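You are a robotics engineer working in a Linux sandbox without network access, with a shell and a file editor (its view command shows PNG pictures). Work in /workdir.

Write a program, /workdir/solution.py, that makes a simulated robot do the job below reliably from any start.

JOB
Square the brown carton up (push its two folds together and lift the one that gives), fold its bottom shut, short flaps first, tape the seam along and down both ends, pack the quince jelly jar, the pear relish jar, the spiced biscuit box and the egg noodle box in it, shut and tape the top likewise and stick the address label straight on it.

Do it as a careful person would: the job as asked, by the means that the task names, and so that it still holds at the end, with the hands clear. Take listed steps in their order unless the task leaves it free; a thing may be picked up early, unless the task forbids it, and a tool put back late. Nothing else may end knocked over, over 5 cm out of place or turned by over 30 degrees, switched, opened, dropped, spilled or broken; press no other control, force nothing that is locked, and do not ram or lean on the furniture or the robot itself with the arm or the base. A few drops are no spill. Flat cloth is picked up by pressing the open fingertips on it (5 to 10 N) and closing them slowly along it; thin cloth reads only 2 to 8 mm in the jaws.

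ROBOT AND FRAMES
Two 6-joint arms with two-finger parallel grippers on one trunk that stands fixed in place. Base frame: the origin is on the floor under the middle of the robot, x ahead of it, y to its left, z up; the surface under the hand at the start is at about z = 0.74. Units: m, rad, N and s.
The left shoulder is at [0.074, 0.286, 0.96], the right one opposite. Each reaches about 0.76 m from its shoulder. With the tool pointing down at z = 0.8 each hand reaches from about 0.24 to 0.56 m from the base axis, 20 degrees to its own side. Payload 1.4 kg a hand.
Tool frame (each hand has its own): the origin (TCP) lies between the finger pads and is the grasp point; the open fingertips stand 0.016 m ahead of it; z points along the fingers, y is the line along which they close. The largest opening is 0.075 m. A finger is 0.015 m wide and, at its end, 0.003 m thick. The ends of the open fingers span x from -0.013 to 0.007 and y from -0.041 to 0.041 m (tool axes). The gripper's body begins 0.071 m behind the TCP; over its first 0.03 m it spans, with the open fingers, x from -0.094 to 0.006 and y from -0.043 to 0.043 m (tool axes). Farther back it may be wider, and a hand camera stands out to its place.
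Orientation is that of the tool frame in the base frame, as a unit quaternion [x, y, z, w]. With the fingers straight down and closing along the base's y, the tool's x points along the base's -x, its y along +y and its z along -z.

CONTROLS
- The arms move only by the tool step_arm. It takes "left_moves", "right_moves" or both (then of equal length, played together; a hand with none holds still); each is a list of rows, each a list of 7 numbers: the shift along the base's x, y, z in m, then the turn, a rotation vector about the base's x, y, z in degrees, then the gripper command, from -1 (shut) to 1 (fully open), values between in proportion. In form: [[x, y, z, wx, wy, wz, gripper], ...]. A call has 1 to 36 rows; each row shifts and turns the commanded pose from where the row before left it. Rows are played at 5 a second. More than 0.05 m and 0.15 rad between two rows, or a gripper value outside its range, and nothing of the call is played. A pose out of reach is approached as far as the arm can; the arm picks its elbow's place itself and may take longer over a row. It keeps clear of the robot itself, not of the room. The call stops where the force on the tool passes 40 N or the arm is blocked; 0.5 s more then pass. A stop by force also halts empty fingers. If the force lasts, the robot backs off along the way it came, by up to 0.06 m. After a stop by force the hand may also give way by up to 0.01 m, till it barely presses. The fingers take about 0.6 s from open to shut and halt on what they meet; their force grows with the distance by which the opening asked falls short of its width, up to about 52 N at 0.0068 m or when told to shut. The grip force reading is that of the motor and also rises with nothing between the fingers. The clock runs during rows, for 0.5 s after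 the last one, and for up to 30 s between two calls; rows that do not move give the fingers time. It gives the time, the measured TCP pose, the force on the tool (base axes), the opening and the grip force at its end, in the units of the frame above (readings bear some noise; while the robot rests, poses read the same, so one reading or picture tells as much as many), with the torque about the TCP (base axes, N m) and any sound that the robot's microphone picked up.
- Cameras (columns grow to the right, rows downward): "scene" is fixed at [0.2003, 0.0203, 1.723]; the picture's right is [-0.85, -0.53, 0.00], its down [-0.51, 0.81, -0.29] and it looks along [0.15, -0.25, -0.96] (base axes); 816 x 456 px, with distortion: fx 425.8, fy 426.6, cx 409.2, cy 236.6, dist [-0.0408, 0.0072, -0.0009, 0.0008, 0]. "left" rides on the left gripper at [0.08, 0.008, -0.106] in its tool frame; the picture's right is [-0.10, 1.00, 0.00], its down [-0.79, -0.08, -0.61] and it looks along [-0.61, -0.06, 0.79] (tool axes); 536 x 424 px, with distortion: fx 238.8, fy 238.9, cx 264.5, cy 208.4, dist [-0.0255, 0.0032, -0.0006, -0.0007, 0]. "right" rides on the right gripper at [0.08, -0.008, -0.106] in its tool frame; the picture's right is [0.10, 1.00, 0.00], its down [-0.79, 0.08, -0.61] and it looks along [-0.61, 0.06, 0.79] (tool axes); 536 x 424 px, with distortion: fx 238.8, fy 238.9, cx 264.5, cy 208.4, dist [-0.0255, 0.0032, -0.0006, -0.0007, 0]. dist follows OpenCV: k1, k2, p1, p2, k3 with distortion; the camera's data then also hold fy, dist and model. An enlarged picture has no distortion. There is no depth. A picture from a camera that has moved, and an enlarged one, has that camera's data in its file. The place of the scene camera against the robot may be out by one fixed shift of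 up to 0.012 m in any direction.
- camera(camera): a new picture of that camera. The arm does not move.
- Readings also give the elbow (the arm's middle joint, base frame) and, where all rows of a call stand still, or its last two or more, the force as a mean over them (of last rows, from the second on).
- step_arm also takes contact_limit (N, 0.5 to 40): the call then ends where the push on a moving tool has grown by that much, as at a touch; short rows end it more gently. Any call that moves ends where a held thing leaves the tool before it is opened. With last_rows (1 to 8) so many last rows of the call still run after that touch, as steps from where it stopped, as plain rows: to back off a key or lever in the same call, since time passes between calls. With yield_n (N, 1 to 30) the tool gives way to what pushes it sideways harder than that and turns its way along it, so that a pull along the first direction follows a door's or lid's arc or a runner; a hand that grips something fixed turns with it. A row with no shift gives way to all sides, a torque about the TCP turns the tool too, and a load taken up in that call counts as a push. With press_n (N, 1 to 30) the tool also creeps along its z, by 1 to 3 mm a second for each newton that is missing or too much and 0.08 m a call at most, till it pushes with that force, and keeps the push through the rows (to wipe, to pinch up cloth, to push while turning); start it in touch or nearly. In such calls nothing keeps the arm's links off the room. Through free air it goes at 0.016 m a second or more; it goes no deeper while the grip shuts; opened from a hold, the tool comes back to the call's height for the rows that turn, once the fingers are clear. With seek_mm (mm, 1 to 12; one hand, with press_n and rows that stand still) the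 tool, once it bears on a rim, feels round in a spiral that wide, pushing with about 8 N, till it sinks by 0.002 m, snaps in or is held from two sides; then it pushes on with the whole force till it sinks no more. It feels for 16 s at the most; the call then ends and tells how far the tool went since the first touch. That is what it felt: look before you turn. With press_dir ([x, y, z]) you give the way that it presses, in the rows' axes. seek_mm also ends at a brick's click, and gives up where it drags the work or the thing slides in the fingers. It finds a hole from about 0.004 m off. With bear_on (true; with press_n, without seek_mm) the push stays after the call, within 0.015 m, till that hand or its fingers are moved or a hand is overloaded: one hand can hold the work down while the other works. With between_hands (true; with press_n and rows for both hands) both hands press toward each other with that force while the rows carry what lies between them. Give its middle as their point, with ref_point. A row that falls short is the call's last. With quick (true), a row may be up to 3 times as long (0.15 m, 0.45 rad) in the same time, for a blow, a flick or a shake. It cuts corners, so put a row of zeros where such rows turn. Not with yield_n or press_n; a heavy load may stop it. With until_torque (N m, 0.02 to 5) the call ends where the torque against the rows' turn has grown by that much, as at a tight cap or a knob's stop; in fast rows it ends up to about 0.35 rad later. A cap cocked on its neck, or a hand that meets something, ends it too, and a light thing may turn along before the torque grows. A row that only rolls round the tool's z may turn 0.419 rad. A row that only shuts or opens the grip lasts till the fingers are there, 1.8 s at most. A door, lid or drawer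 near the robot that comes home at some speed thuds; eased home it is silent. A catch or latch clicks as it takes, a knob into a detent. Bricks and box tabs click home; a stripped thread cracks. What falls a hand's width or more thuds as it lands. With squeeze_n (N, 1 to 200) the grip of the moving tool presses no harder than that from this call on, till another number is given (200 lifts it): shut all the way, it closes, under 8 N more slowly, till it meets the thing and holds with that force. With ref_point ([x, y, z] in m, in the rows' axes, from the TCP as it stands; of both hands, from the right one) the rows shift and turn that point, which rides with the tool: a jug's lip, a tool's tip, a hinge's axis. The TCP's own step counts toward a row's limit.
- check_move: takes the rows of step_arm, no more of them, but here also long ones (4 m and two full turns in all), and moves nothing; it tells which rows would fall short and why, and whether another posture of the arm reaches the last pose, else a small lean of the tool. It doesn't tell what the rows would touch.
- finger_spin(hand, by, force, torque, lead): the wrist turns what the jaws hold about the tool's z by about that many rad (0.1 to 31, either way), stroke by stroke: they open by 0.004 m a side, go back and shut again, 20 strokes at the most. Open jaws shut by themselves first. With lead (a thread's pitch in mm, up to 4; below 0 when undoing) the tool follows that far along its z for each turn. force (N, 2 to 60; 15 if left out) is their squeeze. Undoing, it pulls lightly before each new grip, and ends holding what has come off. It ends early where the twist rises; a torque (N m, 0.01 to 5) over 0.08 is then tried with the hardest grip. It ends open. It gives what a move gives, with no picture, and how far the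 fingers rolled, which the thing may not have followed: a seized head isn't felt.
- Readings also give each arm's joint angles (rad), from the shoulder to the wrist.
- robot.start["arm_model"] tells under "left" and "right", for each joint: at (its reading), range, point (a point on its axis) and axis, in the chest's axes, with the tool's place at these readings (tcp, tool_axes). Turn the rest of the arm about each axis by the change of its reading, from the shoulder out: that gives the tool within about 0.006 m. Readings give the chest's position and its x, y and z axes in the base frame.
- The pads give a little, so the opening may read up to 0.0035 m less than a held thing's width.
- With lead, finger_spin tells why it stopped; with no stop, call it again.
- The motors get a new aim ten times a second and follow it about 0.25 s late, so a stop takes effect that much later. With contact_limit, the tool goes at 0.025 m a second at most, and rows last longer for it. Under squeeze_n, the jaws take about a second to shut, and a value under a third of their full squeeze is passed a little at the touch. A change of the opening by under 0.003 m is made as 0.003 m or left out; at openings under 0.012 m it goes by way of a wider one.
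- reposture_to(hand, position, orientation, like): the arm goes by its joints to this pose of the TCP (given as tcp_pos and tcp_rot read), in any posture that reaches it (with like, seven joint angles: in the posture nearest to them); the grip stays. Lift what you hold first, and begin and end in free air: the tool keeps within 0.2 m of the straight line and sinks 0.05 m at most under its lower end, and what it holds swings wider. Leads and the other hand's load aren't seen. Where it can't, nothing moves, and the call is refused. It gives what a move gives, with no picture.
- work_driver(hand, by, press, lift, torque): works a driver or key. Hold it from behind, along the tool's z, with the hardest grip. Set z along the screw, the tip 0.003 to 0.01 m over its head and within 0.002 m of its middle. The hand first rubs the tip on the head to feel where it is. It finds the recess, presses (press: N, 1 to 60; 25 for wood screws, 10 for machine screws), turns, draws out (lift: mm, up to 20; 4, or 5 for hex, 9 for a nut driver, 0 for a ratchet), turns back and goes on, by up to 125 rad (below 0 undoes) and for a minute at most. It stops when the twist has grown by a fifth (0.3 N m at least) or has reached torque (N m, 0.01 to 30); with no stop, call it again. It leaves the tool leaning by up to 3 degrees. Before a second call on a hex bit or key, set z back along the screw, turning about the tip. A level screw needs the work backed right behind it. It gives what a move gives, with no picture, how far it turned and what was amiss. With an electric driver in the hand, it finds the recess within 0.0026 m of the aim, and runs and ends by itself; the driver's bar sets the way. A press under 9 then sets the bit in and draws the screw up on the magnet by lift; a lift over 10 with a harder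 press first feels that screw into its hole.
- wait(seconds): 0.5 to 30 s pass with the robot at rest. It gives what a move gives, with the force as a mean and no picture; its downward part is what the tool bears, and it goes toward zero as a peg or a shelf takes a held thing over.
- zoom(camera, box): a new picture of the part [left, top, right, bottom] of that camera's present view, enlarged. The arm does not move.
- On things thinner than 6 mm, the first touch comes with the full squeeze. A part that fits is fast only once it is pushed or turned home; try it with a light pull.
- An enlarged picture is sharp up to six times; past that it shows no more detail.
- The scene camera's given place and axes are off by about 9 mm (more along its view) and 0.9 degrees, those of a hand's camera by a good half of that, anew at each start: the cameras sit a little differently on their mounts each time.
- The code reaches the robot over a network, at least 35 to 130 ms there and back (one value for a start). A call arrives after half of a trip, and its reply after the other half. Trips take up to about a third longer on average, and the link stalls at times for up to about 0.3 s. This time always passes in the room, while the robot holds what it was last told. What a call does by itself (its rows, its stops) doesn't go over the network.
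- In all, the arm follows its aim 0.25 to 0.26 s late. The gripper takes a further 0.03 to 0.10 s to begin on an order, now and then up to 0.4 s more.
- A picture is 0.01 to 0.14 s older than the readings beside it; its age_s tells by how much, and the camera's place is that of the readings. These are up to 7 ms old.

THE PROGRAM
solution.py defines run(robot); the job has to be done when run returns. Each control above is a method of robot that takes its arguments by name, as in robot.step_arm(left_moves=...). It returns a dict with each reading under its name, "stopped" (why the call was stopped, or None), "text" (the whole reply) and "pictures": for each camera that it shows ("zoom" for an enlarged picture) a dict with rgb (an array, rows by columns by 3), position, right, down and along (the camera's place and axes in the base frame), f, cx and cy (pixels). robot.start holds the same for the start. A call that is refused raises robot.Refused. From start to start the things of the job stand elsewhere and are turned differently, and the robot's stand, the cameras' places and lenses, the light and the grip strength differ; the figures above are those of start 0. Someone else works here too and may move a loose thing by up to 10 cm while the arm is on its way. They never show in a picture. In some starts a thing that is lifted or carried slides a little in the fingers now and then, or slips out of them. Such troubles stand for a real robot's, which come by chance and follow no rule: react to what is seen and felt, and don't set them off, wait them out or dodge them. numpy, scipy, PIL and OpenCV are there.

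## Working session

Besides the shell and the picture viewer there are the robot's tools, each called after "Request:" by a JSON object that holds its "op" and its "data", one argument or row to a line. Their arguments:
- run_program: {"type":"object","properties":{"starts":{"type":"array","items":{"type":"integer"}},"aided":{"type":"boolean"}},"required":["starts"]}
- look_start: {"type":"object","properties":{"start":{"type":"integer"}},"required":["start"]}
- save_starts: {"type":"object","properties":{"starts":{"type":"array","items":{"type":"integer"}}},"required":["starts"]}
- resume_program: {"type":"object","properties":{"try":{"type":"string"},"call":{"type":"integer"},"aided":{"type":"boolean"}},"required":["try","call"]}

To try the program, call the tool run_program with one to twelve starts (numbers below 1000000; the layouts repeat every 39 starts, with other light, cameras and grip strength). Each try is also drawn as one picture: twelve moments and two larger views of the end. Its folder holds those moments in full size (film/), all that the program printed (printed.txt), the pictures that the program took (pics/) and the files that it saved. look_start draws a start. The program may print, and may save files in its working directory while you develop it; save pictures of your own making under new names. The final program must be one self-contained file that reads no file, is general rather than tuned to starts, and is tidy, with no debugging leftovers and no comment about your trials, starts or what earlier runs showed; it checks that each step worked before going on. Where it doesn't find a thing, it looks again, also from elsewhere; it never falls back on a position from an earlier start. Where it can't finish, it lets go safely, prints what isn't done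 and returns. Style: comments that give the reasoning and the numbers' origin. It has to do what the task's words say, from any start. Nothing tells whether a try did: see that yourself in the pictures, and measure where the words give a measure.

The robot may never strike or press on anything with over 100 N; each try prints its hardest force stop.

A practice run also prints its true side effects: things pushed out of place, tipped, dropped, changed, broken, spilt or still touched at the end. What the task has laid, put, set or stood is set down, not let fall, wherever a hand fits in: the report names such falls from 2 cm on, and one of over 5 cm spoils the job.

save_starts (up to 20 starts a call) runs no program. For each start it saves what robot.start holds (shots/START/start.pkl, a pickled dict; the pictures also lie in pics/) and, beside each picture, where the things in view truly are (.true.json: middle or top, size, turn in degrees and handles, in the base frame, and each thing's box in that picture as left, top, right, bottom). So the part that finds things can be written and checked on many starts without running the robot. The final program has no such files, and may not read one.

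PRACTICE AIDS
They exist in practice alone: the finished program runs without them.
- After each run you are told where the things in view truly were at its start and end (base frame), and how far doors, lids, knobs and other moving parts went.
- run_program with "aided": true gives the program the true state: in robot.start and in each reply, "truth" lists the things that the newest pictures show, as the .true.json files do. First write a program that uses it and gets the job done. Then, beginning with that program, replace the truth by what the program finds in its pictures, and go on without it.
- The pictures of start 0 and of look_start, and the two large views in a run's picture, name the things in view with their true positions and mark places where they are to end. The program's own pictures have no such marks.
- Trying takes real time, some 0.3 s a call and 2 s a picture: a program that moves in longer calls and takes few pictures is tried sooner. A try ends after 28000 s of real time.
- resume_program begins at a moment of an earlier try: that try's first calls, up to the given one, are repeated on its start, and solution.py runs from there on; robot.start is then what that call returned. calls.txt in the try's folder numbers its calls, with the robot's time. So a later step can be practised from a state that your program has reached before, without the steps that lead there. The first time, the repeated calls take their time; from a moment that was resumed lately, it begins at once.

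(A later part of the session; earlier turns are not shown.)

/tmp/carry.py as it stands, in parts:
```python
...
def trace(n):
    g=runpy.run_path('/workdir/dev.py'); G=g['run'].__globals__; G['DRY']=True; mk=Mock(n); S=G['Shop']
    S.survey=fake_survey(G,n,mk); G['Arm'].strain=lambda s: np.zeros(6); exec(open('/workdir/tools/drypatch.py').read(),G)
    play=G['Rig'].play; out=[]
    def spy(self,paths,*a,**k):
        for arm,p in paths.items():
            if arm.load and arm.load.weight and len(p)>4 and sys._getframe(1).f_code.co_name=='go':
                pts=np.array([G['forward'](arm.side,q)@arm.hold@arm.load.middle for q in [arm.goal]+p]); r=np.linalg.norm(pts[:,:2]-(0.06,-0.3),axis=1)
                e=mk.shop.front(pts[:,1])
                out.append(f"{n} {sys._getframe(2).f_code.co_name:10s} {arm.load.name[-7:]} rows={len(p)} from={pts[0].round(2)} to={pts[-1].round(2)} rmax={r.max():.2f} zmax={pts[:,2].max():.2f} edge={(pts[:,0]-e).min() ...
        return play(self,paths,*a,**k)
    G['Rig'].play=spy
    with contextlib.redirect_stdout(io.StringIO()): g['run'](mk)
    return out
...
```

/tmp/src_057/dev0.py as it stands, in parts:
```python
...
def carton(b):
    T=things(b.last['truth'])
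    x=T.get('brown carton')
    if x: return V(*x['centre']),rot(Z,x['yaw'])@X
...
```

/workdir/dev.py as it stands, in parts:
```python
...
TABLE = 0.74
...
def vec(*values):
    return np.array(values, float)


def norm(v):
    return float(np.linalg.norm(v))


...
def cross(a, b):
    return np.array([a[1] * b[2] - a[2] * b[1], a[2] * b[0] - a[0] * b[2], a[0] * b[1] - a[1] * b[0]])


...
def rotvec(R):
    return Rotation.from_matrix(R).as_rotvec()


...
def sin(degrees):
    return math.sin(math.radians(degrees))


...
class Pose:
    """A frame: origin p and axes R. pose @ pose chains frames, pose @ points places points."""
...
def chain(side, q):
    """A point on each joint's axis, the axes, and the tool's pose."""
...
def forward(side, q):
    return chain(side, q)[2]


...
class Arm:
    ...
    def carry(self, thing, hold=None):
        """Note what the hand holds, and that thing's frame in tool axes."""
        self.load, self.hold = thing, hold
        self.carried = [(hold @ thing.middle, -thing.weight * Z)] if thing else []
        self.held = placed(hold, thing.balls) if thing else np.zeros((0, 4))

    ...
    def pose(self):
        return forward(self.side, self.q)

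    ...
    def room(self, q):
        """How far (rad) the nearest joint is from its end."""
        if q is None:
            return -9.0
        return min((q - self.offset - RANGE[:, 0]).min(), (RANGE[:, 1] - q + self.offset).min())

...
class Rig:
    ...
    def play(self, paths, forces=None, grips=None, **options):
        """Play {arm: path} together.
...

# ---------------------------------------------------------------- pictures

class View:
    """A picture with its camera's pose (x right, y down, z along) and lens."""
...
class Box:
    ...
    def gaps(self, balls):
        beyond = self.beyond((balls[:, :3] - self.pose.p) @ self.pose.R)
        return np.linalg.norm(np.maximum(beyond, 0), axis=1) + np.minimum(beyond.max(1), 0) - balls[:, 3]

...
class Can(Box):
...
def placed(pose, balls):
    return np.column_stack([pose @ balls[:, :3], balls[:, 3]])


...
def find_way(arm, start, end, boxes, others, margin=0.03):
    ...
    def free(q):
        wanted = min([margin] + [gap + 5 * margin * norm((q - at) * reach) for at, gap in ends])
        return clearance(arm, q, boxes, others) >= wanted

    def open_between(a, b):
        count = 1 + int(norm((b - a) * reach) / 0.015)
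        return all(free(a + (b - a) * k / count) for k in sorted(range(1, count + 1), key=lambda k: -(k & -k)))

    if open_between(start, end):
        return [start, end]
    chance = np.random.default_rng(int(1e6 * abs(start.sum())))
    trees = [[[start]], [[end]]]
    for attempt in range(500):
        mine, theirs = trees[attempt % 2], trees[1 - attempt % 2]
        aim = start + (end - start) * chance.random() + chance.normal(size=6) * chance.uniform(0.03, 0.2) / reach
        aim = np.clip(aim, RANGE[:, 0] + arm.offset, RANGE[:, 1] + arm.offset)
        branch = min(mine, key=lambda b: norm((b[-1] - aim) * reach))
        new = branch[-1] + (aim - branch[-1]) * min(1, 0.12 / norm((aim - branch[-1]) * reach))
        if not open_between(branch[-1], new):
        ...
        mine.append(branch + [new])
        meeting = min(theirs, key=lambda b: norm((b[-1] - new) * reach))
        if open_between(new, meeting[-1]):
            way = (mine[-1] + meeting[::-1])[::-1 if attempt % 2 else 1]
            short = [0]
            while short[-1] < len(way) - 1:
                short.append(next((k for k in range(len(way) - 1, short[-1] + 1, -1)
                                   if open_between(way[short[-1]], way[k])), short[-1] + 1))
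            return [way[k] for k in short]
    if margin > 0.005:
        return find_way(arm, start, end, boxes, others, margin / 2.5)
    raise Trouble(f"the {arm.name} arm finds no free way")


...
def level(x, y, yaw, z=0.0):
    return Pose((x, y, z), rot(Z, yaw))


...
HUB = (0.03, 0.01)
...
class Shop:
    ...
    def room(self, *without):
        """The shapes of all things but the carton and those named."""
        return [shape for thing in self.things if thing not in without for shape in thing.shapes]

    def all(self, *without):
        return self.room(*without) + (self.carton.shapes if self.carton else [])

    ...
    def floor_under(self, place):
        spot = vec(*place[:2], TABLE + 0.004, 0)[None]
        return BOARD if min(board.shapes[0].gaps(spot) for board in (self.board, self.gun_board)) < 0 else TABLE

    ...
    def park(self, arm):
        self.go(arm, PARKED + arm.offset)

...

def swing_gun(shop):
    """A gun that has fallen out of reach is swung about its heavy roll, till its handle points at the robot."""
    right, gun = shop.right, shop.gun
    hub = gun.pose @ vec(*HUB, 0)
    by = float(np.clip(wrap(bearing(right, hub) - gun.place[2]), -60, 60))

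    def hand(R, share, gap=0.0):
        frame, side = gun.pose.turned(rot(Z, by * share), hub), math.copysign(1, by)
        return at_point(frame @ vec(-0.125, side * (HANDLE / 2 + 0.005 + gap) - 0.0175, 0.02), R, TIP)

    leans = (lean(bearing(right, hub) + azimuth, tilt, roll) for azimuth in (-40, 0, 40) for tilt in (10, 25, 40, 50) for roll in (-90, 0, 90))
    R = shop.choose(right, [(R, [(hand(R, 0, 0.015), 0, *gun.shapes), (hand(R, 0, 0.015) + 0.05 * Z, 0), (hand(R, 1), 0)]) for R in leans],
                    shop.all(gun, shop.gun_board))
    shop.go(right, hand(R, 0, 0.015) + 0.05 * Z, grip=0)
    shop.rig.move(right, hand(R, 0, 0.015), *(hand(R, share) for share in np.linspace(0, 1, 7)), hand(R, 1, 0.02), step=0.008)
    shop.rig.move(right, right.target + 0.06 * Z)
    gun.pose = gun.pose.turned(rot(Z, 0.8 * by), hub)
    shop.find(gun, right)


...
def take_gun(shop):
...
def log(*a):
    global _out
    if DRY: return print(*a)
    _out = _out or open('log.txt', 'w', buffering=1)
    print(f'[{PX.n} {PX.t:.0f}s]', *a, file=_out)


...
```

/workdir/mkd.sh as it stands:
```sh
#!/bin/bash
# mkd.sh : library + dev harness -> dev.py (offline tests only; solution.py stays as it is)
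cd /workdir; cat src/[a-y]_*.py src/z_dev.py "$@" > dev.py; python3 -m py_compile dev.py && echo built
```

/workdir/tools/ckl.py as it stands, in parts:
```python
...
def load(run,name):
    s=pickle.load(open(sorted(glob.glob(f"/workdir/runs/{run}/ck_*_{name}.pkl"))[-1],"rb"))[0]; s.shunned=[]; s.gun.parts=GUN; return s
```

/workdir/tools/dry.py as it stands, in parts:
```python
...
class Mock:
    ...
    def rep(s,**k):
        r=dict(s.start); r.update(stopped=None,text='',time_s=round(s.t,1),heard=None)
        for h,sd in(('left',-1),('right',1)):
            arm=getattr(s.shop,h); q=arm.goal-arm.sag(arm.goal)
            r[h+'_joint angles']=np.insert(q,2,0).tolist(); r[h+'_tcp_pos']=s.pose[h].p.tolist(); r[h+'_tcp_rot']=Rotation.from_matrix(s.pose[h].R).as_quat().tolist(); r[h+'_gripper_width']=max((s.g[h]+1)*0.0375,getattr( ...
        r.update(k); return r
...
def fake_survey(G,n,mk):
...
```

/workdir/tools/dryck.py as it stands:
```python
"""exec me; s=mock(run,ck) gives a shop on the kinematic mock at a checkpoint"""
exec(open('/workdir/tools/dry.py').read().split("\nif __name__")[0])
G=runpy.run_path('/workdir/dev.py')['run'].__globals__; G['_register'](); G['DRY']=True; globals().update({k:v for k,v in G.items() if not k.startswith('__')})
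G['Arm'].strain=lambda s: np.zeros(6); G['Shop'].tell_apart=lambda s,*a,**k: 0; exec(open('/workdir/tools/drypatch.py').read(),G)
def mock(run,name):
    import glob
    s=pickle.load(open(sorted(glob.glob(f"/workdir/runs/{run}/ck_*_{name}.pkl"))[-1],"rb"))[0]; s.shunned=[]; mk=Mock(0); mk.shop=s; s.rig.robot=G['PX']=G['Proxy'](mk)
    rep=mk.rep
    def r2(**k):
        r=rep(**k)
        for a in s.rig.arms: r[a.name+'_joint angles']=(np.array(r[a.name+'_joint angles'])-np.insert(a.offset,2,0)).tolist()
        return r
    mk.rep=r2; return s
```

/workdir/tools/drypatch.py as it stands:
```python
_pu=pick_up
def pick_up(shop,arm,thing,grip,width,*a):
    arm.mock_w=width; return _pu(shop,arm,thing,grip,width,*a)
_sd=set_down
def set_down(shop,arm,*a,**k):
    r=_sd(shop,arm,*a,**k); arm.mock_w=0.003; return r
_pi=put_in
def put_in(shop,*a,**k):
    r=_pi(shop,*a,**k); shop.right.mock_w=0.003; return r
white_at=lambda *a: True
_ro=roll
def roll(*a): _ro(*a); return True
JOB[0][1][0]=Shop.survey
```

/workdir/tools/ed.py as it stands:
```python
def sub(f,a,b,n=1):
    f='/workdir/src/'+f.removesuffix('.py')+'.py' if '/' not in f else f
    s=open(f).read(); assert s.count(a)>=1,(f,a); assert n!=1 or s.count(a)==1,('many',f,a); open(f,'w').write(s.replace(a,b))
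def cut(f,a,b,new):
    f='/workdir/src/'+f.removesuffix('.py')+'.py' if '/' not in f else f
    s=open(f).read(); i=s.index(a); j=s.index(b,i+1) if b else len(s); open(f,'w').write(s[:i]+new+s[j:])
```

```bash
cd /workdir && cat src/l_label.py; sed -n 95,178p src/a_math.py; cat tools/ed.py; grep -n "joint_line\|find_way\|draw_to_work\|at_work\|take_short" src/[a-y]_*.py
```

```text
# ---------------------------------------------------------------- the label
# It bends only across its middle, where it droops by some 20 degrees. It comes off its backing,
# and off a finger, with a light pull, and sticks where it is pressed.

class LabelPinch:
    """A pinch on the overhang, in the frame of the label's middle as it lies. The hand is turned
    by so much from the label's length and slopes down by so much, as then does the half it holds."""

    def __init__(self, turned, slope, sign):
        self.ahead, sideways = rot(Z, turned) @ X, abs(sin(turned))
        tip = vec(0.016 - LABEL[0] / 2 - 0.005 * sideways, -0.02 * sin(turned), 0)
        self.meeting = at_point(tip, axes(self.ahead * cos(slope) - Z * sin(slope), y=sign * Z), TIP)
        self.rise = (0.041 + 0.017 * sideways) * sin(slope) * Z  # keeps that half's lowest edge on the level
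        self.shut = self.meeting + self.rise
        spin = math.radians(slope) * cross(Z, self.ahead)
        halves = (Pose(-LABEL[0] / 4 * X).turned(turn(spin), tip) + self.rise,
                  Pose(LABEL[0] / 4 * X).turned(turn(spin * X), tip) + sideways * self.rise)
        self.halves = [Box(pose, LABEL * (0.5, 1, 1), "white") for pose in halves]


def on_feeder(shop):
    return shop.feeder.pose @ Pose(FEEDER[1].pose.p)


def on_seam(carton, end):
    """The label's frame where it lies straight along the seam; end is 0 or 180 degrees."""
    return carton.pose @ Pose(SHEET / 2 * Z, rot(Z, end))


def plan_label(shop):
    """The hand, its pinch, the label's end on the seam, and the turn of the carton that they need, if any.

    If it can be, the pinch is from straight ahead and nearly level, and the carton stays as it is."""
    fed, boxes, plans = on_feeder(shop), shop.room(shop.feeder) + shop.feeder.shapes[:1], []
    for beyond, aside, slope, arm in itertools.product((0, 45, 90, -30, 135), (0, 30, 60, 90), (12, 20, 30), shop.rig.arms):
        carton = shop.carton.but(pose=work_place(shop) @ Pose(R=rot(Z, -beyond))).resting() if beyond else shop.carton
        for turned, sign, end in itertools.product({aside, -aside}, (1, -1), (0, 180)):
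            pinch, place = LabelPinch(turned, slope, sign), on_seam(carton, end)
            score, _ = shop.rank(arm, [(pinch, [(fed @ pinch.meeting, 0.024), (fed @ (pinch.meeting - 0.03 * pinch.ahead), 0.024),
                                                (fed @ pinch.shut + 0.09 * Z, 0), (place @ pinch.shut, 0, *carton.shapes),
                                                (place @ (pinch.shut - 0.04 * pinch.ahead), 0.01), (place @ pinch.shut + 0.06 * Z, 0)])], boxes, False)
            if score > 0:
                presser = shop.other(arm)
                score = min(score, shop.rank(presser, dab_options(place), mate=[shop.mate(presser, place @ pinch.shut)])[0])
                plans.append((score, (arm, pinch, end, beyond)))
        if plans and max(score for score, _ in plans) > 0.5:
            break
    if not plans:
        raise Trouble("the label is out of reach")
    score, key = max(plans, key=lambda plan: plan[0])
    SCORES.append(('label', score)); log('label', round(score, 2), key[0].name, aside, slope, key[2:])
    return key


def white_at(shop, point, arm):
    """Whether a camera that looks down on a point, if need be the free arm's, shows white round it."""
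    spots = point + 0.008 * np.array([(i, j, 0) for i in range(-4, 5) for j in range(-4, 5)])
    for views in shop.viewpoints(point, [arm]):
        for view in views:
            shown = spots[visible(view, spots)]
            if len(shown) > 15 and unit(view.pose.p - point)[2] > 0.4:
                if painted(colours_at(view, view.project(shown)[None]), "white").mean() > 0.3:
                    return True
    return False


def label_on(place, parts):
    label = Thing("the label", parts, ("white", 0.002, LABEL[:2]), floor=place.p[2], period=360)
    label.pose = place
    return label


def dab_options(place):
    """A hand's poses for pressing the label down with both fingertips; wiping would drag the carton along."""
    options = []
    for R in (lean(heading(place.R[:, 0]) + turned, tilt, roll) for turned in (0, 90, 180, 270) for tilt in (5, 20, 35, 50) for roll in (0, 180)):
        across = cross(R[:, 1], Z)
        reach = np.abs(across @ place.R) @ (LABEL * (0.25, 0.5, 0)) - 0.01
        dabs = [at_point(place @ (half * LABEL[0] / 4 * X) + share * reach * across, R, foremost(R, -Z))
                for half in (1, -1) for share in (0, 1, -1)]
        options.append((dabs, [(dabs[0] + 0.07 * Z, 0.04), *((pose, 0.04) for pose in dabs[:3])]))
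    return options


OVER = 0.045 * Z + 0.01 * X  # drawn a little backward as it comes down, the drooping half spreads out and does not stub


def take_label(shop):
    """Pinch the label off its feeder, and hold it over the seam."""
    rig = shop.rig
    if not shop.label_plan or not shop.label_plan[0].load:
        shop.see_carton(shop.left)
        shop.find(shop.feeder, shop.left)
        arm, pinch, end, beyond = plan_label(shop)
        shop.label_plan = arm, pinch, end
        if beyond:
            turn_to_work(shop, beyond)
        shop.park(shop.other(arm))
        ready = pinch.meeting - 0.03 * pinch.ahead + 0.015 * Z
        for _ in range(4):
            shop.go(arm, on_feeder(shop) @ ready, grip=0.024)
            if shop.find(shop.feeder, arm):
                break
        fed = on_feeder(shop)
        shop.go(arm, fed @ ready)
        rig.move(arm, fed @ (pinch.meeting - 0.028 * pinch.ahead), step=0.012)
        rig.settle(arm)
        rig.move(arm, fed @ pinch.meeting, step=0.008)
        rig.settle(arm)
        rig.move(arm, arm.target, grip=0.008, rows=4)
        rig.move(arm, fed @ pinch.shut, grip=0, rows=5, squeeze_n=25)
        shop.note("label", fed.p)
        rig.move(arm, fed @ (pinch.shut - 0.02 * pinch.ahead + 0.09 * Z), step=0.01)
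        arm.carry(Thing("the label", [block((*LABEL[:2], 0.03), None, z=-0.04)], None), pinch.shut.inv())
        arm.source, arm.girth = None, arm.width
    arm, pinch, end = shop.label_plan
    place = on_seam(shop.carton, end)
    shop.go(arm, place @ (pinch.shut + OVER + 0.015 * Z))
    shop.note("over")
    arm.held = arm.held[:0]
    if not white_at(shop, place @ (0.05 * Z), shop.other(arm)) and white_at(shop, on_feeder(shop).p, shop.other(arm)):
        arm.carry(None)
        raise Trouble("the label has stayed on its feeder")


def lay_label(shop):
    """One hand lays the label along the seam, and holds on till the other presses its free half down."""
    rig, (holder, pinch, end) = shop.rig, shop.label_plan
    if not holder.load:
        return
    presser, place = shop.other(holder), on_seam(shop.carton, end)
    shop.go(holder, place @ (pinch.shut + OVER + 0.015 * Z))
    dabs = shop.choose(presser, dab_options(place), mate=[shop.mate(presser, place @ pinch.shut)])
    shop.go(presser, dabs[0] + 0.07 * Z, grip=0.04)
    shop.see_carton()
    aim = place = on_seam(shop.carton, end)
    for _ in range(4):
        rig.move(holder, aim @ (pinch.shut + OVER), aim @ pinch.shut, step=0.01)
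        rig.settle(holder, within=0.002)
        label = label_on(place, pinch.halves)
        shop.find(label)
        off = place.inv() @ label.pose
        if norm(off.p) < 0.008 and abs(heading(off.R[:, 0])) < 2:
            break
        aim = place @ label.pose.inv() @ aim
    dab = shop.choose(presser, dab_options(label.pose))[0]
    rig.move(presser, dab + 0.015 * Z, dab, step=0.012)
    rig.move(presser, dab, force=-3 * Z, rows=2)
    holder.carry(None)
    rig.play({holder: holder.line(holder.target - 0.2 * pinch.rise, rows=4), presser: [presser.goal]},
             {presser: (TIP, -9 * Z)}, {holder: 0.008})
    shop.note("tacked")
    rig.move(holder, holder.target - 0.04 * aim.R @ pinch.ahead, step=0.006)
    shop.park(holder)
    rig.move(presser, presser.target + 0.015 * Z, rows=3)
    rig.move(presser, presser.target + 0.055 * Z, step=0.015)


def press_label(shop):
    """Dab the label down all over, and see that it lies straight."""
    rig, (holder, _, end) = shop.rig, shop.label_plan
    presser = shop.other(holder)

    def seen():
        shop.see_carton()
        label = label_on(on_seam(shop.carton, end), [block(LABEL, "white")])
        shop.find(label, presser)
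        return label.pose

    dabs = shop.choose(presser, dab_options(seen()))
    shop.go(presser, dabs[1] + 0.04 * Z, grip=0.04)
    for pose in dabs[1:] + dabs[:1]:
        rig.move(presser, pose + 0.025 * Z, pose, step=0.012)
        rig.move(presser, pose, force=-9 * Z, rows=3)
        rig.move(presser, pose + 0.015 * Z, rows=3)
    rig.move(presser, presser.target + 0.065 * Z, step=0.015)
    askew = wrap(heading(seen().R[:, 0]) - heading(shop.carton.pose.R[:, 0]), 180)
    shop.note("stuck")
    if abs(askew) > 5:
        raise Trouble("the label is stuck on askew")
        return Pose(self.p - shift, self.R)

    def inv(self):
        return Pose(-self.p @ self.R, self.R.T)

    def toward(self, other, share):
        return Pose(self.p + share * (other.p - self.p), turn(share * rotvec(other.R @ self.R.T)) @ self.R)

    def turned(self, R, about):
        return Pose(about + R @ (self.p - about), R @ self.R)


# ---------------------------------------------------------------- arm model
# Lengths and joint ranges are those of robot.start["arm_model"], whose third joint is fixed
# and left out here. side is +1 for the right arm and -1 for the left, its mirror image.

# The elbow is kept from stretching, at 0.24, where its friction would read as a huge force.
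RANGE = np.array([[-2.583, 3.019], [-1.536, 2.059], [0.38, 3.054],
                  [-1.536, 1.536], [0.035, 3.107], [-2.059, 2.059]])
UPPER_ARM, FOREARM, WRIST = vec(0, 0, 0.264), vec(-0.06, 0, 0.245), vec(0, 0, 0.074)
HAND = vec(0.044, 0, 0.1664)  # from the fifth joint to the TCP, tool axes
TIP = vec(-0.003, 0, 0.016)  # middle of the fingers' ends, tool axes


def chain(side, q):
    """A point on each joint's axis, the axes, and the tool's pose."""
    R = turn(side * q[0] * Z)
    at = vec(0.06, -0.3 * side, 0.96)
    points, spins = [at], [side * Z]
    at = at + 0.02 * R[:, 0]
    for angle, link in zip(q[1:4], (UPPER_ARM, FOREARM, WRIST)):
        points.append(at)
        spins.append(R[:, 1])
        R = R @ turn(angle * Y)
        at = at + R @ link
    spins.append(side * R[:, 0])
    R = R @ turn(side * (q[4] - math.pi / 2) * X)
    spins.append(side * R[:, 2])
    R = R @ turn(side * q[5] * Z)
    return np.array(points + [at, at]), np.array(spins), Pose(at + R @ HAND, R)


def forward(side, q):
    return chain(side, q)[2]


def inverse(side, pose):
    """The joint angles of a tool pose (elbow up), or None beyond the arm's length."""
    w = pose.p - pose.R @ HAND - vec(0.06, -0.3 * side, 0.96)
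    azimuth = math.atan2(w[1], w[0])
    R = turn(-azimuth * Z) @ pose.R
    pitch = math.atan2(R[0, 2], R[2, 2])
    out = math.hypot(w[0], w[1]) - 0.02 - WRIST[2] * math.sin(pitch)
    up = w[2] - WRIST[2] * math.cos(pitch)
    a, b = UPPER_ARM[2], math.hypot(FOREARM[0], FOREARM[2])
    bend = (out * out + up * up - a * a - b * b) / (2 * a * b)
    if abs(bend) > 1:
        return None
    bend = math.acos(bend)
    q2 = math.atan2(out, up) - math.atan2(b * math.sin(bend), a + b * math.cos(bend))
    q3 = bend + math.atan2(-FOREARM[0], FOREARM[2])
    level = vec(math.cos(pitch), 0, -math.sin(pitch))
    return vec(side * azimuth, q2, q3, wrap(pitch - q2 - q3, 2 * math.pi),
               math.acos(min(1, max(-1, side * R[1, 2]))),
               side * math.atan2(cross(level, R[:, 0]) @ R[:, 2], level @ R[:, 0]))


def joint_torques(side, q, loads):
    """Torques at the joints of forces given as (point in tool axes, force in base axes)."""
    points, spins, tool = chain(side, q)
    torques = np.zeros(6)
    for at, force in loads:
        torques += (spins * np.cross(tool @ at - points, force)).sum(1)
    return torques


def own_weight(side, q):
    """Torques of the arm's weight, from rough link masses (kg) at the links' middles."""
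    points, spins, tool = chain(side, q)
    middles = [*(points[1:4] + points[2:5]) / 2, points[4], tool @ vec(-0.035, 0, -0.09)]
    torques = np.zeros(6)
    for last, (mass, at) in enumerate(zip((1.4, 1.0, 0.46, 0.35, 0.65), middles), 2):
        torques[:last] += (spins * np.cross(at - points, -9.81 * mass * Z)).sum(1)[:last]
    return torques
def sub(f,a,b,n=1):
    f='/workdir/src/'+f.removesuffix('.py')+'.py' if '/' not in f else f
    s=open(f).read(); assert s.count(a)>=1,(f,a); assert n!=1 or s.count(a)==1,('many',f,a); open(f,'w').write(s.replace(a,b))
def cut(f,a,b,new):
    f='/workdir/src/'+f.removesuffix('.py')+'.py' if '/' not in f else f
    s=open(f).read(); i=s.index(a); j=s.index(b,i+1) if b else len(s); open(f,'w').write(s[:i]+new+s[j:])
src/b_rig.py:217:def joint_line(side, start, end, step=0.035):
src/c_calib.py:175:    rig.play({arm: joint_line(arm.side, arm.goal, PARKED) for arm in rig.arms})
src/c_calib.py:179:            rig.play({arm: joint_line(arm.side, arm.goal, q, step=0.04) + [q]})
src/c_calib.py:181:        rig.play({arm: joint_line(arm.side, arm.goal, PARKED)})
src/d_space.py:145:def find_way(arm, start, end, boxes, others, margin=0.03):
src/d_space.py:182:        return find_way(arm, start, end, boxes, others, margin / 2.5)
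src/g_shop.py:116:            way = find_way(arm, arm.goal, end, [TABLE_TOP, *self.all()], self.mate(arm))
src/g_shop.py:119:        path = [q for a, b in zip(way, way[1:]) for q in joint_line(arm.side, a, b) + [b]]
src/i_flaps.py:107:def take_short(shop, side, skews=()):
src/i_flaps.py:116:def at_work(shop):
src/i_flaps.py:121:def draw_to_work(shop, skews=(0,)):
src/i_flaps.py:124:    take_short(shop, "right", skews)
src/i_flaps.py:126:        if at_work(shop):
src/i_flaps.py:140:    draw_to_work(shop, (*skews, -58))
src/i_flaps.py:173:    if not right.pinch and not at_work(shop):
src/i_flaps.py:174:        draw_to_work(shop)
src/i_flaps.py:179:                take_short(shop, side)
```

```bash
cd /workdir && python3 - <<'E'
exec(open('/workdir/tools/ed.py').read())
cut('b_rig','def joint_line(','\n\n# ---------------------------------------------------------------- pictures','''def rows_along(side, way, step=0.035):
    """Joint angles, one set a row, along way(share) from 0 to 1; eased at both ends."""
    probes = [forward(side, way(k / 8)) for k in range(9)]
    length = sum(max(norm(a.p - b.p), norm(rotvec(a.R @ b.R.T)) / 3.6) for a, b in zip(probes, probes[1:]))
    count = math.ceil(length / step) + 2
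    speeds = np.minimum(1, np.minimum(np.arange(count) + 1, count - np.arange(count)) / 2.5)
    return [way(share) for share in np.cumsum(speeds) / speeds.sum()]


def joint_line(side, start, end, step=0.035):
    return rows_along(side, lambda share: start + (end - start) * share, step)
''')
sub('d_space','''def find_way(arm, start, end, boxes, others, margin=0.03):
    """Joint-space corners of a free way from start to end (RRT-Connect, then shortened).

    It keeps the margin off everything, less only as it nears an end that is itself closer."""
''','''def load_line(arm, start, end, arch):
    """Joint angles, one set a row, that take the load straight to its goal, so much higher in between.

    The wrist's joints turn evenly; the other three are solved for the load's middle (Newton's method)."""
    middle = arm.hold @ arm.load.middle
    first, last = (forward(arm.side, q) @ middle for q in (start, end))

    def posture(share):
        q, wanted = start + (end - start) * share, first + (last - first) * share + arch * abs(sin(180 * share)) ** 0.5 * Z
        for _ in range(6):
            points, spins, tool = chain(arm.side, q)
            levers = np.cross(spins[:3], tool @ middle - points[:3])
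            q[:3] += np.clip(np.linalg.lstsq(levers.T, wanted - tool @ middle, rcond=None)[0], -0.3, 0.3)
        return q

    return rows_along(arm.side, posture)


def find_way(arm, start, end, boxes, others, margin=0.03):
    """Joint angles, one set a row, of a free way from start to end (at worst by RRT-Connect, then shortened).

    It keeps the margin off everything, less only as it nears an end that is itself closer."""
''')
sub('d_space','''    if open_between(start, end):
        return [start, end]
''','''    def through(*corners):
        return [q for a, b in itertools.pairwise(corners) for q in joint_line(arm.side, a, b) + [b]]

    # A load goes no higher and no farther afield than it must, so that a fall does the least harm.
    for arch in (0, 0.015, 0.03, 0.05, 0.07, 0.1, 0.13) if arm.carried and arm.load.weight else ():
        rows = load_line(arm, start, end, arch)
        if (min(map(arm.room, rows)) > min(0.05, arm.room(start), arm.room(end)) - 0.01
                and all(norm((b - a) * reach) < 0.06 and open_between(a, b) for a, b in itertools.pairwise([start, *rows]))):
            log('   LOW', arch)
            return rows + [end]
    if open_between(start, end):
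        return through(start, end)
''')
sub('d_space','''            return [way[k] for k in short]''','''            return through(*(way[k] for k in short))''')
sub('g_shop','''            way = find_way(arm, arm.goal, end,''','''            path = find_way(arm, arm.goal, end,''')
sub('g_shop','''        path = [q for a, b in zip(way, way[1:]) for q in joint_line(arm.side, a, b) + [b]]
''','')
sub('d_space','if arm.carried and arm.load.weight else','if arm.load and arm.load.weight else')
E
./mkd.sh; python3 - <<'E'
s=open('/tmp/carry.py').read()
s=s.replace("play=G['Rig'].play; out=[]","play=G['Rig'].play; out=[]; low=[None]\n    def lg(*a):\n        if a[0]=='   LOW': low[0]=a[1]\n    G['log']=lg")
s=s.replace("rows={len(p)}","low={low[0]} rows={len(p)}").replace("        return play(self,paths,*a,**k)","        low[0]=None\n        return play(self,paths,*a,**k)")
open('/tmp/carry.py','w').write(s)
E
export OMP_NUM_THREADS=1; time python3 /tmp/carry.py 8 6 | cut -c1-150
```

```text
built
8 set_down   ape gun low=0.015 rows=9 from=[ 0.5  -0.59  0.8 ] to=[ 0.42 -0.61  0.8 ] rmax=0.53 zmax=0.82 edge=0.12 ymin=-0.61
8 bring_gun  ape gun low=0.1 rows=28 from=[ 0.42 -0.61  0.85] to=[ 0.42 -0.28  1.09] rmax=0.47 zmax=1.12 edge=0.12 ymin=-0.61
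8 tape_seam  ape gun low=None rows=22 from=[ 0.42 -0.19  1.15] to=[ 0.42 -0.47  1.04] rmax=0.47 zmax=1.15 edge=0.12 ymin=-0.47
8 bring_gun  ape gun low=0 rows=6 from=[ 0.42 -0.47  1.04] to=[ 0.42 -0.45  0.96] rmax=0.40 zmax=1.04 edge=0.12 ymin=-0.47
8 set_down   ape gun low=0 rows=29 from=[ 0.42 -0.37  1.16] to=[ 0.42 -0.61  0.83] rmax=0.47 zmax=1.16 edge=0.12 ymin=-0.61
8 tape_end   ape gun low=0 rows=23 from=[ 0.42 -0.61  0.85] to=[ 0.42 -0.47  1.04] rmax=0.47 zmax=1.04 edge=0.12 ymin=-0.61
8 bring_gun  ape gun low=0 rows=6 from=[ 0.42 -0.47  1.04] to=[ 0.42 -0.45  0.96] rmax=0.40 zmax=1.04 edge=0.12 ymin=-0.47
8 set_down   ape gun low=0 rows=29 from=[ 0.42 -0.37  1.16] to=[ 0.42 -0.61  0.83] rmax=0.47 zmax=1.16 edge=0.12 ymin=-0.61
8 put_in     a jar low=0.05 rows=36 from=[0.37 0.09 0.84] to=[ 0.35 -0.24  0.96] rmax=0.50 zmax=0.97 edge=0.05 ymin=-0.24
8 put_in     a jar low=None rows=23 from=[ 0.37 -0.01  0.84] to=[ 0.36 -0.27  0.96] rmax=0.43 zmax=1.09 edge=0.06 ymin=-0.32
8 put_in     dle box low=None rows=25 from=[ 0.46 -0.02  0.84] to=[ 0.42 -0.22  0.96] rmax=0.51 zmax=1.12 edge=0.12 ymin=-0.22
8 set_down   uit box low=0 rows=8 from=[0.46 0.09 0.84] to=[ 0.38 -0.02  0.83] rmax=0.56 zmax=0.84 edge=0.08 ymin=-0.02
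8 put_in     uit box low=None rows=24 from=[ 0.38 -0.02  0.84] to=[ 0.43 -0.25  0.96] rmax=0.56 zmax=1.10 edge=0.08 ymin=-0.25
8 bring_gun  ape gun low=0.07 rows=28 from=[ 0.42 -0.61  0.85] to=[ 0.42 -0.28  1.02] rmax=0.47 zmax=1.04 edge=0.12 ymin=-0.61
8 tape_seam  ape gun low=None rows=22 from=[ 0.42 -0.19  1.09] to=[ 0.42 -0.47  0.97] rmax=0.48 zmax=1.09 edge=0.12 ymin=-0.47
8 bring_gun  ape gun low=0 rows=6 from=[ 0.42 -0.47  0.97] to=[ 0.42 -0.45  0.9 ] rmax=0.40 zmax=0.97 edge=0.12 ymin=-0.47
8 set_down   ape gun low=0 rows=29 from=[ 0.42 -0.37  1.1 ] to=[ 0.42 -0.61  0.83] rmax=0.47 zmax=1.10 edge=0.12 ymin=-0.61
8 tape_end   ape gun low=0 rows=23 from=[ 0.42 -0.61  0.85] to=[ 0.42 -0.47  0.97] rmax=0.47 zmax=0.97 edge=0.12 ymin=-0.61
8 bring_gun  ape gun low=0 rows=6 from=[ 0.42 -0.47  0.97] to=[ 0.42 -0.45  0.9 ] rmax=0.40 zmax=0.97 edge=0.12 ymin=-0.47
8 set_down   ape gun low=0 rows=29 from=[ 0.42 -0.37  1.1 ] to=[ 0.42 -0.61  0.83] rmax=0.47 zmax=1.10 edge=0.12 ymin=-0.61
8 set_down   ape gun low=0.015 rows=9 from=[ 0.42 -0.61  0.8 ] to=[ 0.5  -0.59  0.8 ] rmax=0.53 zmax=0.82 edge=0.12 ymin=-0.61
6 set_down   ape gun low=0.015 rows=10 from=[ 0.53 -0.49  0.8 ] to=[ 0.46 -0.52  0.8 ] rmax=0.51 zmax=0.82 edge=0.12 ymin=-0.52
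6 bring_gun  ape gun low=0.1 rows=27 from=[ 0.46 -0.52  0.85] to=[ 0.43 -0.24  1.09] rmax=0.45 zmax=1.12 edge=0.09 ymin=-0.52
6 tape_seam  ape gun low=None rows=24 from=[ 0.43 -0.15  1.15] to=[ 0.43 -0.44  1.04] rmax=0.48 zmax=1.23 edge=0.09 ymin=-0.44
6 bring_gun  ape gun low=0 rows=6 from=[ 0.43 -0.44  1.04] to=[ 0.43 -0.41  0.96] rmax=0.40 zmax=1.04 edge=0.09 ymin=-0.44
6 set_down   ape gun low=0.05 rows=27 from=[ 0.43 -0.33  1.16] to=[ 0.46 -0.52  0.83] rmax=0.45 zmax=1.17 edge=0.09 ymin=-0.52
6 tape_end   ape gun low=0 rows=22 from=[ 0.46 -0.52  0.85] to=[ 0.43 -0.44  1.04] rmax=0.45 zmax=1.04 edge=0.10 ymin=-0.52
6 bring_gun  ape gun low=0 rows=6 from=[ 0.43 -0.44  1.04] to=[ 0.43 -0.41  0.96] rmax=0.40 zmax=1.04 edge=0.09 ymin=-0.44
6 set_down   ape gun low=0.05 rows=27 from=[ 0.43 -0.33  1.16] to=[ 0.46 -0.52  0.83] rmax=0.45 zmax=1.17 edge=0.09 ymin=-0.52
6 set_down   uit box low=0.1 rows=13 from=[0.58 0.05 0.84] to=[ 0.4  -0.06  0.82] rmax=0.63 zmax=0.93 edge=0.06 ymin=-0.06
6 put_in     uit box low=0.1 rows=25 from=[ 0.4  -0.06  0.83] to=[ 0.47 -0.24  0.96] rmax=0.42 zmax=1.01 edge=0.06 ymin=-0.24
6 set_down   dle box low=0.07 rows=13 from=[0.56 0.16 0.84] to=[ 0.4  -0.06  0.82] rmax=0.68 zmax=0.90 edge=0.06 ymin=-0.06
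6 put_in     dle box low=0.1 rows=17 from=[ 0.4  -0.06  0.83] to=[ 0.46 -0.21  0.96] rmax=0.42 zmax=1.01 edge=0.06 ymin=-0.21
6 set_down   a jar low=None rows=13 from=[0.66 0.07 0.84] to=[ 0.4  -0.06  0.82] rmax=0.71 zmax=0.84 edge=0.06 ymin=-0.06
6 put_in     a jar low=0.07 rows=15 from=[ 0.4  -0.06  0.83] to=[ 0.39 -0.23  0.96] rmax=0.42 zmax=0.99 edge=0.05 ymin=-0.23
6 set_down   a jar low=0.07 rows=15 from=[0.65 0.17 0.84] to=[ 0.4  -0.06  0.82] rmax=0.75 zmax=0.90 edge=0.06 ymin=-0.06
6 put_in     a jar low=0.1 rows=19 from=[ 0.4  -0.06  0.83] to=[ 0.4  -0.26  0.96] rmax=0.42 zmax=1.01 edge=0.06 ymin=-0.26
6 bring_gun  ape gun low=0.07 rows=27 from=[ 0.46 -0.52  0.85] to=[ 0.43 -0.24  1.02] rmax=0.45 zmax=1.04 edge=0.09 ymin=-0.52
6 tape_seam  ape gun low=None rows=24 from=[ 0.43 -0.15  1.09] to=[ 0.43 -0.44  0.97] rmax=0.49 zmax=1.16 edge=0.09 ymin=-0.44
6 bring_gun  ape gun low=0 rows=6 from=[ 0.43 -0.44  0.97] to=[ 0.43 -0.41  0.9 ] rmax=0.40 zmax=0.97 edge=0.09 ymin=-0.44
6 set_down   ape gun low=0 rows=28 from=[ 0.43 -0.33  1.1 ] to=[ 0.46 -0.52  0.83] rmax=0.45 zmax=1.10 edge=0.09 ymin=-0.52
6 tape_end   ape gun low=0 rows=22 from=[ 0.46 -0.52  0.85] to=[ 0.43 -0.44  0.97] rmax=0.45 zmax=0.97 edge=0.10 ymin=-0.52
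6 bring_gun  ape gun low=0 rows=6 from=[ 0.43 -0.44  0.97] to=[ 0.43 -0.41  0.9 ] rmax=0.40 zmax=0.97 edge=0.10 ymin=-0.44
6 set_down   ape gun low=0 rows=28 from=[ 0.43 -0.33  1.1 ] to=[ 0.46 -0.52  0.83] rmax=0.45 zmax=1.10 edge=0.09 ymin=-0.52
6 set_down   ape gun low=0.015 rows=10 from=[ 0.46 -0.52  0.8 ] to=[ 0.53 -0.49  0.8 ] rmax=0.51 zmax=0.82 edge=0.12 ymin=-0.52
real	0m32.644s
user	0m55.209s
sys	0m0.090s
```

```bash
cd /workdir && cat > /tmp/low.py <<'E'
exec(open('/workdir/tools/dry.py').read().split("\nif __name__")[0])
def trace(n):
    g=runpy.run_path('/workdir/dev.py'); G=g['run'].__globals__; G['DRY']=True; mk=Mock(n); S=G['Shop']
    S.survey=fake_survey(G,n,mk); G['Arm'].strain=lambda s: np.zeros(6); exec(open('/workdir/tools/drypatch.py').read(),G)
    out=[]; low=[None]; fw=G['find_way']
    def lg(*a):
        if a[0]=='   LOW': low[0]=a[1]
    G['log']=lg
    def spy(arm,start,end,boxes,others,margin=0.03):
        low[0]=None; r=fw(arm,start,end,boxes,others,margin)
        if arm.load and arm.load.weight and low[0] is None and margin==0.03:
            reach=vec(0.45,0.4,0.35,0.22,0.18,0.25)
            for arch in (0.07,0.1,0.13):
                rows=G['load_line'](arm,start,end,arch)
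                out.append(f"{n} {sys._getframe(2).f_code.co_name} {arm.load.name} arch={arch} room={min(map(arm.room,rows)):.2f} step={max(norm((b-a)*reach) for a,b in zip([start]+rows,rows)):.3f} gaps="+' '.join(f"{1000*G['clearance'](arm,q,boxes,others):.0f}" for q in [start]+rows))
        return r
    G['find_way']=spy
    with contextlib.redirect_stdout(io.StringIO()): g['run'](mk)
    return out
import multiprocessing as mp
for o in mp.get_context('fork').Pool(2).map(trace,[int(a) for a in sys.argv[1:]]): print('\n'.join(o))
E
export OMP_NUM_THREADS=1; python3 /tmp/low.py 8 6 | cut -c1-200
```

```text
8 tape_seam the tape gun arch=0.07 room=0.65 step=0.073 gaps=96 109 113 115 115 113 110 105 98 90 82 75 69 64 59 48
8 tape_seam the tape gun arch=0.1 room=0.70 step=0.068 gaps=96 117 128 135 140 142 141 139 133 126 117 107 97 86 76 65 48
8 tape_seam the tape gun arch=0.13 room=0.73 step=0.063 gaps=96 124 141 154 163 169 172 172 168 162 153 142 130 117 103 87 70 48
8 put_in a jar arch=0.07 room=0.25 step=0.062 gaps=42 55 74 93 70 53 42 39 44 52 64 61 40
8 put_in a jar arch=0.1 room=0.25 step=0.062 gaps=42 61 85 100 84 74 68 67 69 72 76 79 67 40
8 put_in a jar arch=0.13 room=0.25 step=0.067 gaps=42 66 96 108 99 95 94 95 97 98 98 97 93 73 40
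8 put_in the noodle box arch=0.07 room=0.20 step=0.062 gaps=42 51 68 88 74 62 52 46 42 41 42 44 45 47 46 37
8 put_in the noodle box arch=0.1 room=0.20 step=0.065 gaps=42 56 79 89 79 72 69 68 68 68 69 68 66 61 53 37
8 put_in the noodle box arch=0.13 room=0.20 step=0.064 gaps=42 60 88 94 89 88 89 92 94 96 96 95 91 85 75 60 37
8 put_in the biscuit box arch=0.07 room=0.50 step=0.063 gaps=60 85 93 67 46 34 33 40 48 53 56 37
8 put_in the biscuit box arch=0.1 room=0.50 step=0.062 gaps=60 90 96 76 63 58 59 64 70 72 70 65 37
8 put_in the biscuit box arch=0.13 room=0.50 step=0.064 gaps=60 94 100 87 80 80 83 87 92 96 98 93 84 71 37
8 tape_seam the tape gun arch=0.07 room=0.39 step=0.080 gaps=96 109 113 115 115 113 110 105 98 90 82 75 69 64 59 48
8 tape_seam the tape gun arch=0.1 room=0.43 step=0.075 gaps=96 117 128 135 140 142 142 140 134 126 117 107 97 86 76 65 48
8 tape_seam the tape gun arch=0.13 room=0.47 step=0.071 gaps=96 124 141 154 164 170 173 173 170 163 154 143 131 117 103 87 70 48
6 tape_seam the tape gun arch=0.07 room=0.65 step=0.070 gaps=96 109 113 115 114 113 110 105 98 91 83 75 69 64 59 48
6 tape_seam the tape gun arch=0.1 room=0.69 step=0.065 gaps=96 117 128 135 139 141 141 139 134 126 117 107 97 86 76 65 48
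6 tape_seam the tape gun arch=0.13 room=0.69 step=0.061 gaps=96 124 141 154 163 168 171 172 169 163 154 143 131 117 103 87 70 48
6 set_down a jar arch=0.07 room=0.45 step=0.065 gaps=50 61 78 89 77 68 65 61 57 56 54 53 53 49
6 set_down a jar arch=0.1 room=0.45 step=0.063 gaps=50 65 85 104 97 93 90 90 85 80 76 69 61 55 49
6 set_down a jar arch=0.13 room=0.46 step=0.062 gaps=50 70 94 118 117 117 117 117 116 110 104 95 84 70 58 49
6 tape_seam the tape gun arch=0.07 room=0.40 step=0.075 gaps=96 109 113 115 114 113 110 105 99 91 83 75 69 64 59 48
6 tape_seam the tape gun arch=0.1 room=0.43 step=0.071 gaps=96 117 127 135 139 142 142 139 135 127 118 108 97 86 76 65 48
6 tape_seam the tape gun arch=0.13 room=0.46 step=0.067 gaps=96 124 141 154 163 169 172 173 170 164 155 144 131 118 103 87 70 48
```

```bash
cd /workdir && sed -i 's/norm((b - a) \* reach) < 0.06 and/norm((b - a) * reach) < 0.1 and/' src/d_space.py && ls runs/056_start116 | grep -E "held|grip|down" | head -20; ls runs/056_start116/pics | wc -l; python3 tools/g.py 3 500 $(ls runs/056_start116/k*_grip.jpg | head -2) $(ls runs/056_start116/k*_held.jpg | head -1)
```

```text
ck_0493_852.8_lay_gun_down.pkl
ck_1080_1759.2_lay_gun_down.pkl
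k0253_held.jpg
k0274_grip.jpg
k0284_down.jpg
k0301_grip.jpg
k0308_held.jpg
k0340_held.jpg
k0371_down.jpg
k0443_grip.jpg
k0462_held.jpg
k0491_down.jpg
k0555_grip.jpg
k0599_grip.jpg
k0604_held.jpg
k0632_grip.jpg
k0637_held.jpg
k0662_grip.jpg
k0667_held.jpg
k0695_grip.jpg
812
```

View /workdir/view/m.png

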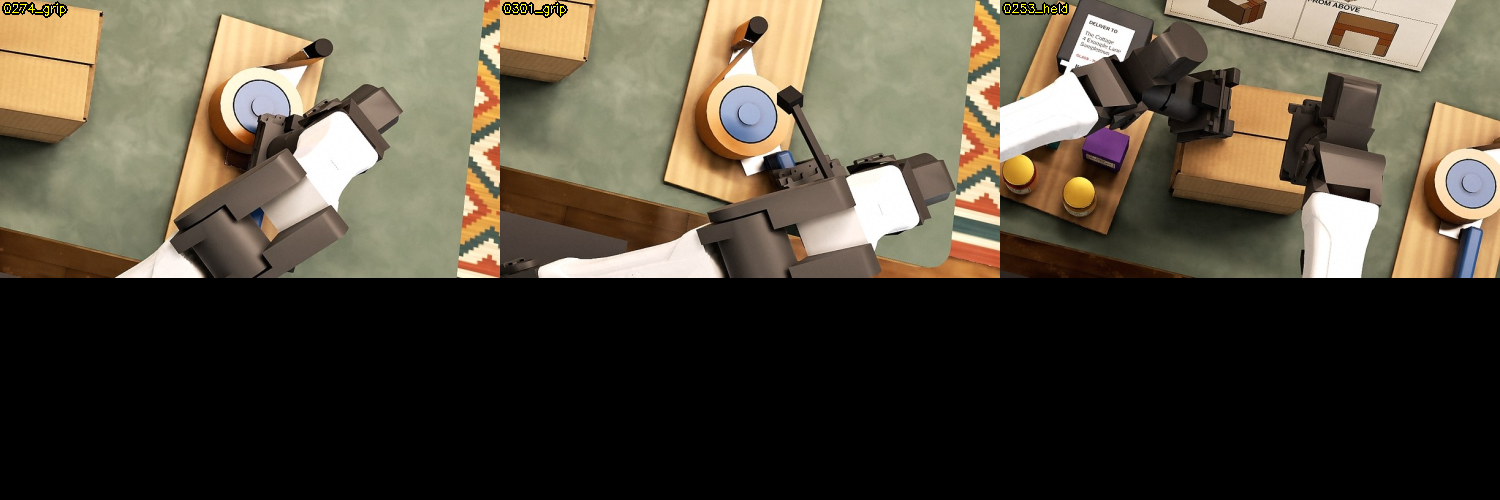

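```bash
cd /workdir && ./mkd.sh && cat > /tmp/gunmc.py <<'E'
exec(open('/workdir/tools/dryck.py').read()); Mock.reposture_to=lambda s,**k: s.rep()
import time
def trial(a):
    x,y,yaw=a
    s=mock('056_start116','lay_gun_down'); g=s.gun
    for t in s.things: t.dropped=False
    s.gun_board.pose=level(0.5,-0.59,90,TABLE)
    g.pose=level(x,y,yaw,0)@Pose(-vec(*HUB,0)); g.floor=s.floor_under(g.pose.p); g.pose=g.pose+g.floor*Z
    if min(b.gaps(placed(g.pose,g.balls)).min() for b in s.carton.shapes)<0: return a,'x',0,0
    buf=io.StringIO(); t=time.time()
    try:
        with contextlib.redirect_stdout(buf):
            s.park(s.right); s.park(s.left); take_gun(s)
        r='ok'
    except Exception as e: r='ERR '+(str(e) if type(e).__name__=='Trouble' else traceback.format_exc()[-400:])
    L=buf.getvalue().split('\n')
    if '-v' in sys.argv: print('\n'.join(l[:200] for l in L))
    return a,r,sum('swing_gun' in l for l in L if l.startswith('choose')),min([float(l.split()[2]) for l in L if l.startswith('choose')] or [9])
import multiprocessing as mp
if '-v' in sys.argv: print(trial(tuple(map(float,sys.argv[2:5]))))
else:
    yaws=(-90,-60,-30,0,30,55,80,110,140,180)
    places=[(0.42,-0.55),(0.5,-0.5),(0.58,-0.5),(0.5,-0.6),(0.58,-0.6),(0.42,-0.72),(0.48,-0.72),(0.526,-0.73),(0.58,-0.72),(0.64,-0.55),(0.35,-0.62)]
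    res=mp.get_context('fork').Pool(2).map(trial,[(*p,yaw) for p in places for yaw in yaws],2)
    print(' '*22+''.join(f'{y:>9}' for y in yaws))
    for k,p in enumerate(places):
        print(f'{str(p):15s} r={norm(vec(*p)-(0.06,-0.3)):.2f}',''.join(f"{(r[1][:1] if r[1]=='x' else f'{r[2]}/{r[3]:.1f}' if r[1]=='ok' else 'F'+str(r[2])):>9}" for r in res[k*len(yaws):(k+1)*len(yaws)]))
    print(collections.Counter(r[1][:60] for r in res))
E
export OMP_NUM_THREADS=1; time python3 /tmp/gunmc.py; python3 /tmp/gunmc.py -v 0.526 -0.73 55
```

```text
built
                            -90      -60      -30        0       30       55       80      110      140      180
(0.42, -0.55)   r=0.44     0/9.0    0/1.4    0/1.4    0/1.4    0/9.0    0/9.0    1/1.1    1/1.1    2/1.1    1/1.1
(0.5, -0.5)     r=0.48         x    0/1.0    0/1.4    0/1.4    0/9.0    0/9.0    1/0.7    1/0.2   2/-0.6   1/-0.4
(0.58, -0.5)    r=0.56     0/1.3    0/1.1    0/1.4    0/1.4    0/1.4    1/0.1       F0       F0       F0       F0
(0.5, -0.6)     r=0.53     0/9.0    0/1.4    0/1.4    0/1.4    0/9.0    1/0.3       F0   2/-0.5       F1   1/-0.5
(0.58, -0.6)    r=0.60        F0    0/1.4    0/1.4    0/1.4    1/0.2       F0       F0       F0       F0       F0
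(0.42, -0.72)   r=0.55     0/1.4    0/1.4    0/1.4    0/1.4    1/0.2       F0       F0       F1   2/-0.5   1/-0.5
(0.48, -0.72)   r=0.59     0/1.4    0/1.4    0/1.4    0/1.4       F0       F0       F0       F0       F0       F0
(0.526, -0.73)  r=0.63     0/1.4    0/1.4    0/1.4    1/1.1       F0       F0       F0       F0       F0       F0
(0.58, -0.72)   r=0.67     1/0.8    0/1.4    0/1.4    1/1.0       F0       F0       F0       F0       F0       F0
(0.64, -0.55)   r=0.63    1/-0.5    0/1.1    0/1.4    0/1.4    1/0.3       F0       F0       F0       F0       F0
(0.35, -0.62)   r=0.43     0/1.4    0/1.4    0/1.4    0/1.4    0/1.4    0/9.0    1/1.1    1/1.2    1/1.2    0/9.0
Counter({'ok': 71, 'ERR the right hand has no room to work': 37, 'x': 1, 'ERR the right hand cannot reach [ 0.55 -0.51  0.85]': 1})
  WHY s0:far, s1:far, s2:touch-1 0.047 <swing_gun:2158>
  WHY s0:touch0 -0.036, s0:J3 0.01, s1:J3 0.03 <swing_gun:2158>
  WHY s0:touch0 -0.019, s0:touch1 0.002, s0:J3 0.22 <swing_gun:2158>

((0.526, -0.73, 55.0), 'ERR the right hand has no room to work', 0, 9)
real	0m15.757s
user	0m30.162s
sys	0m0.194s
```

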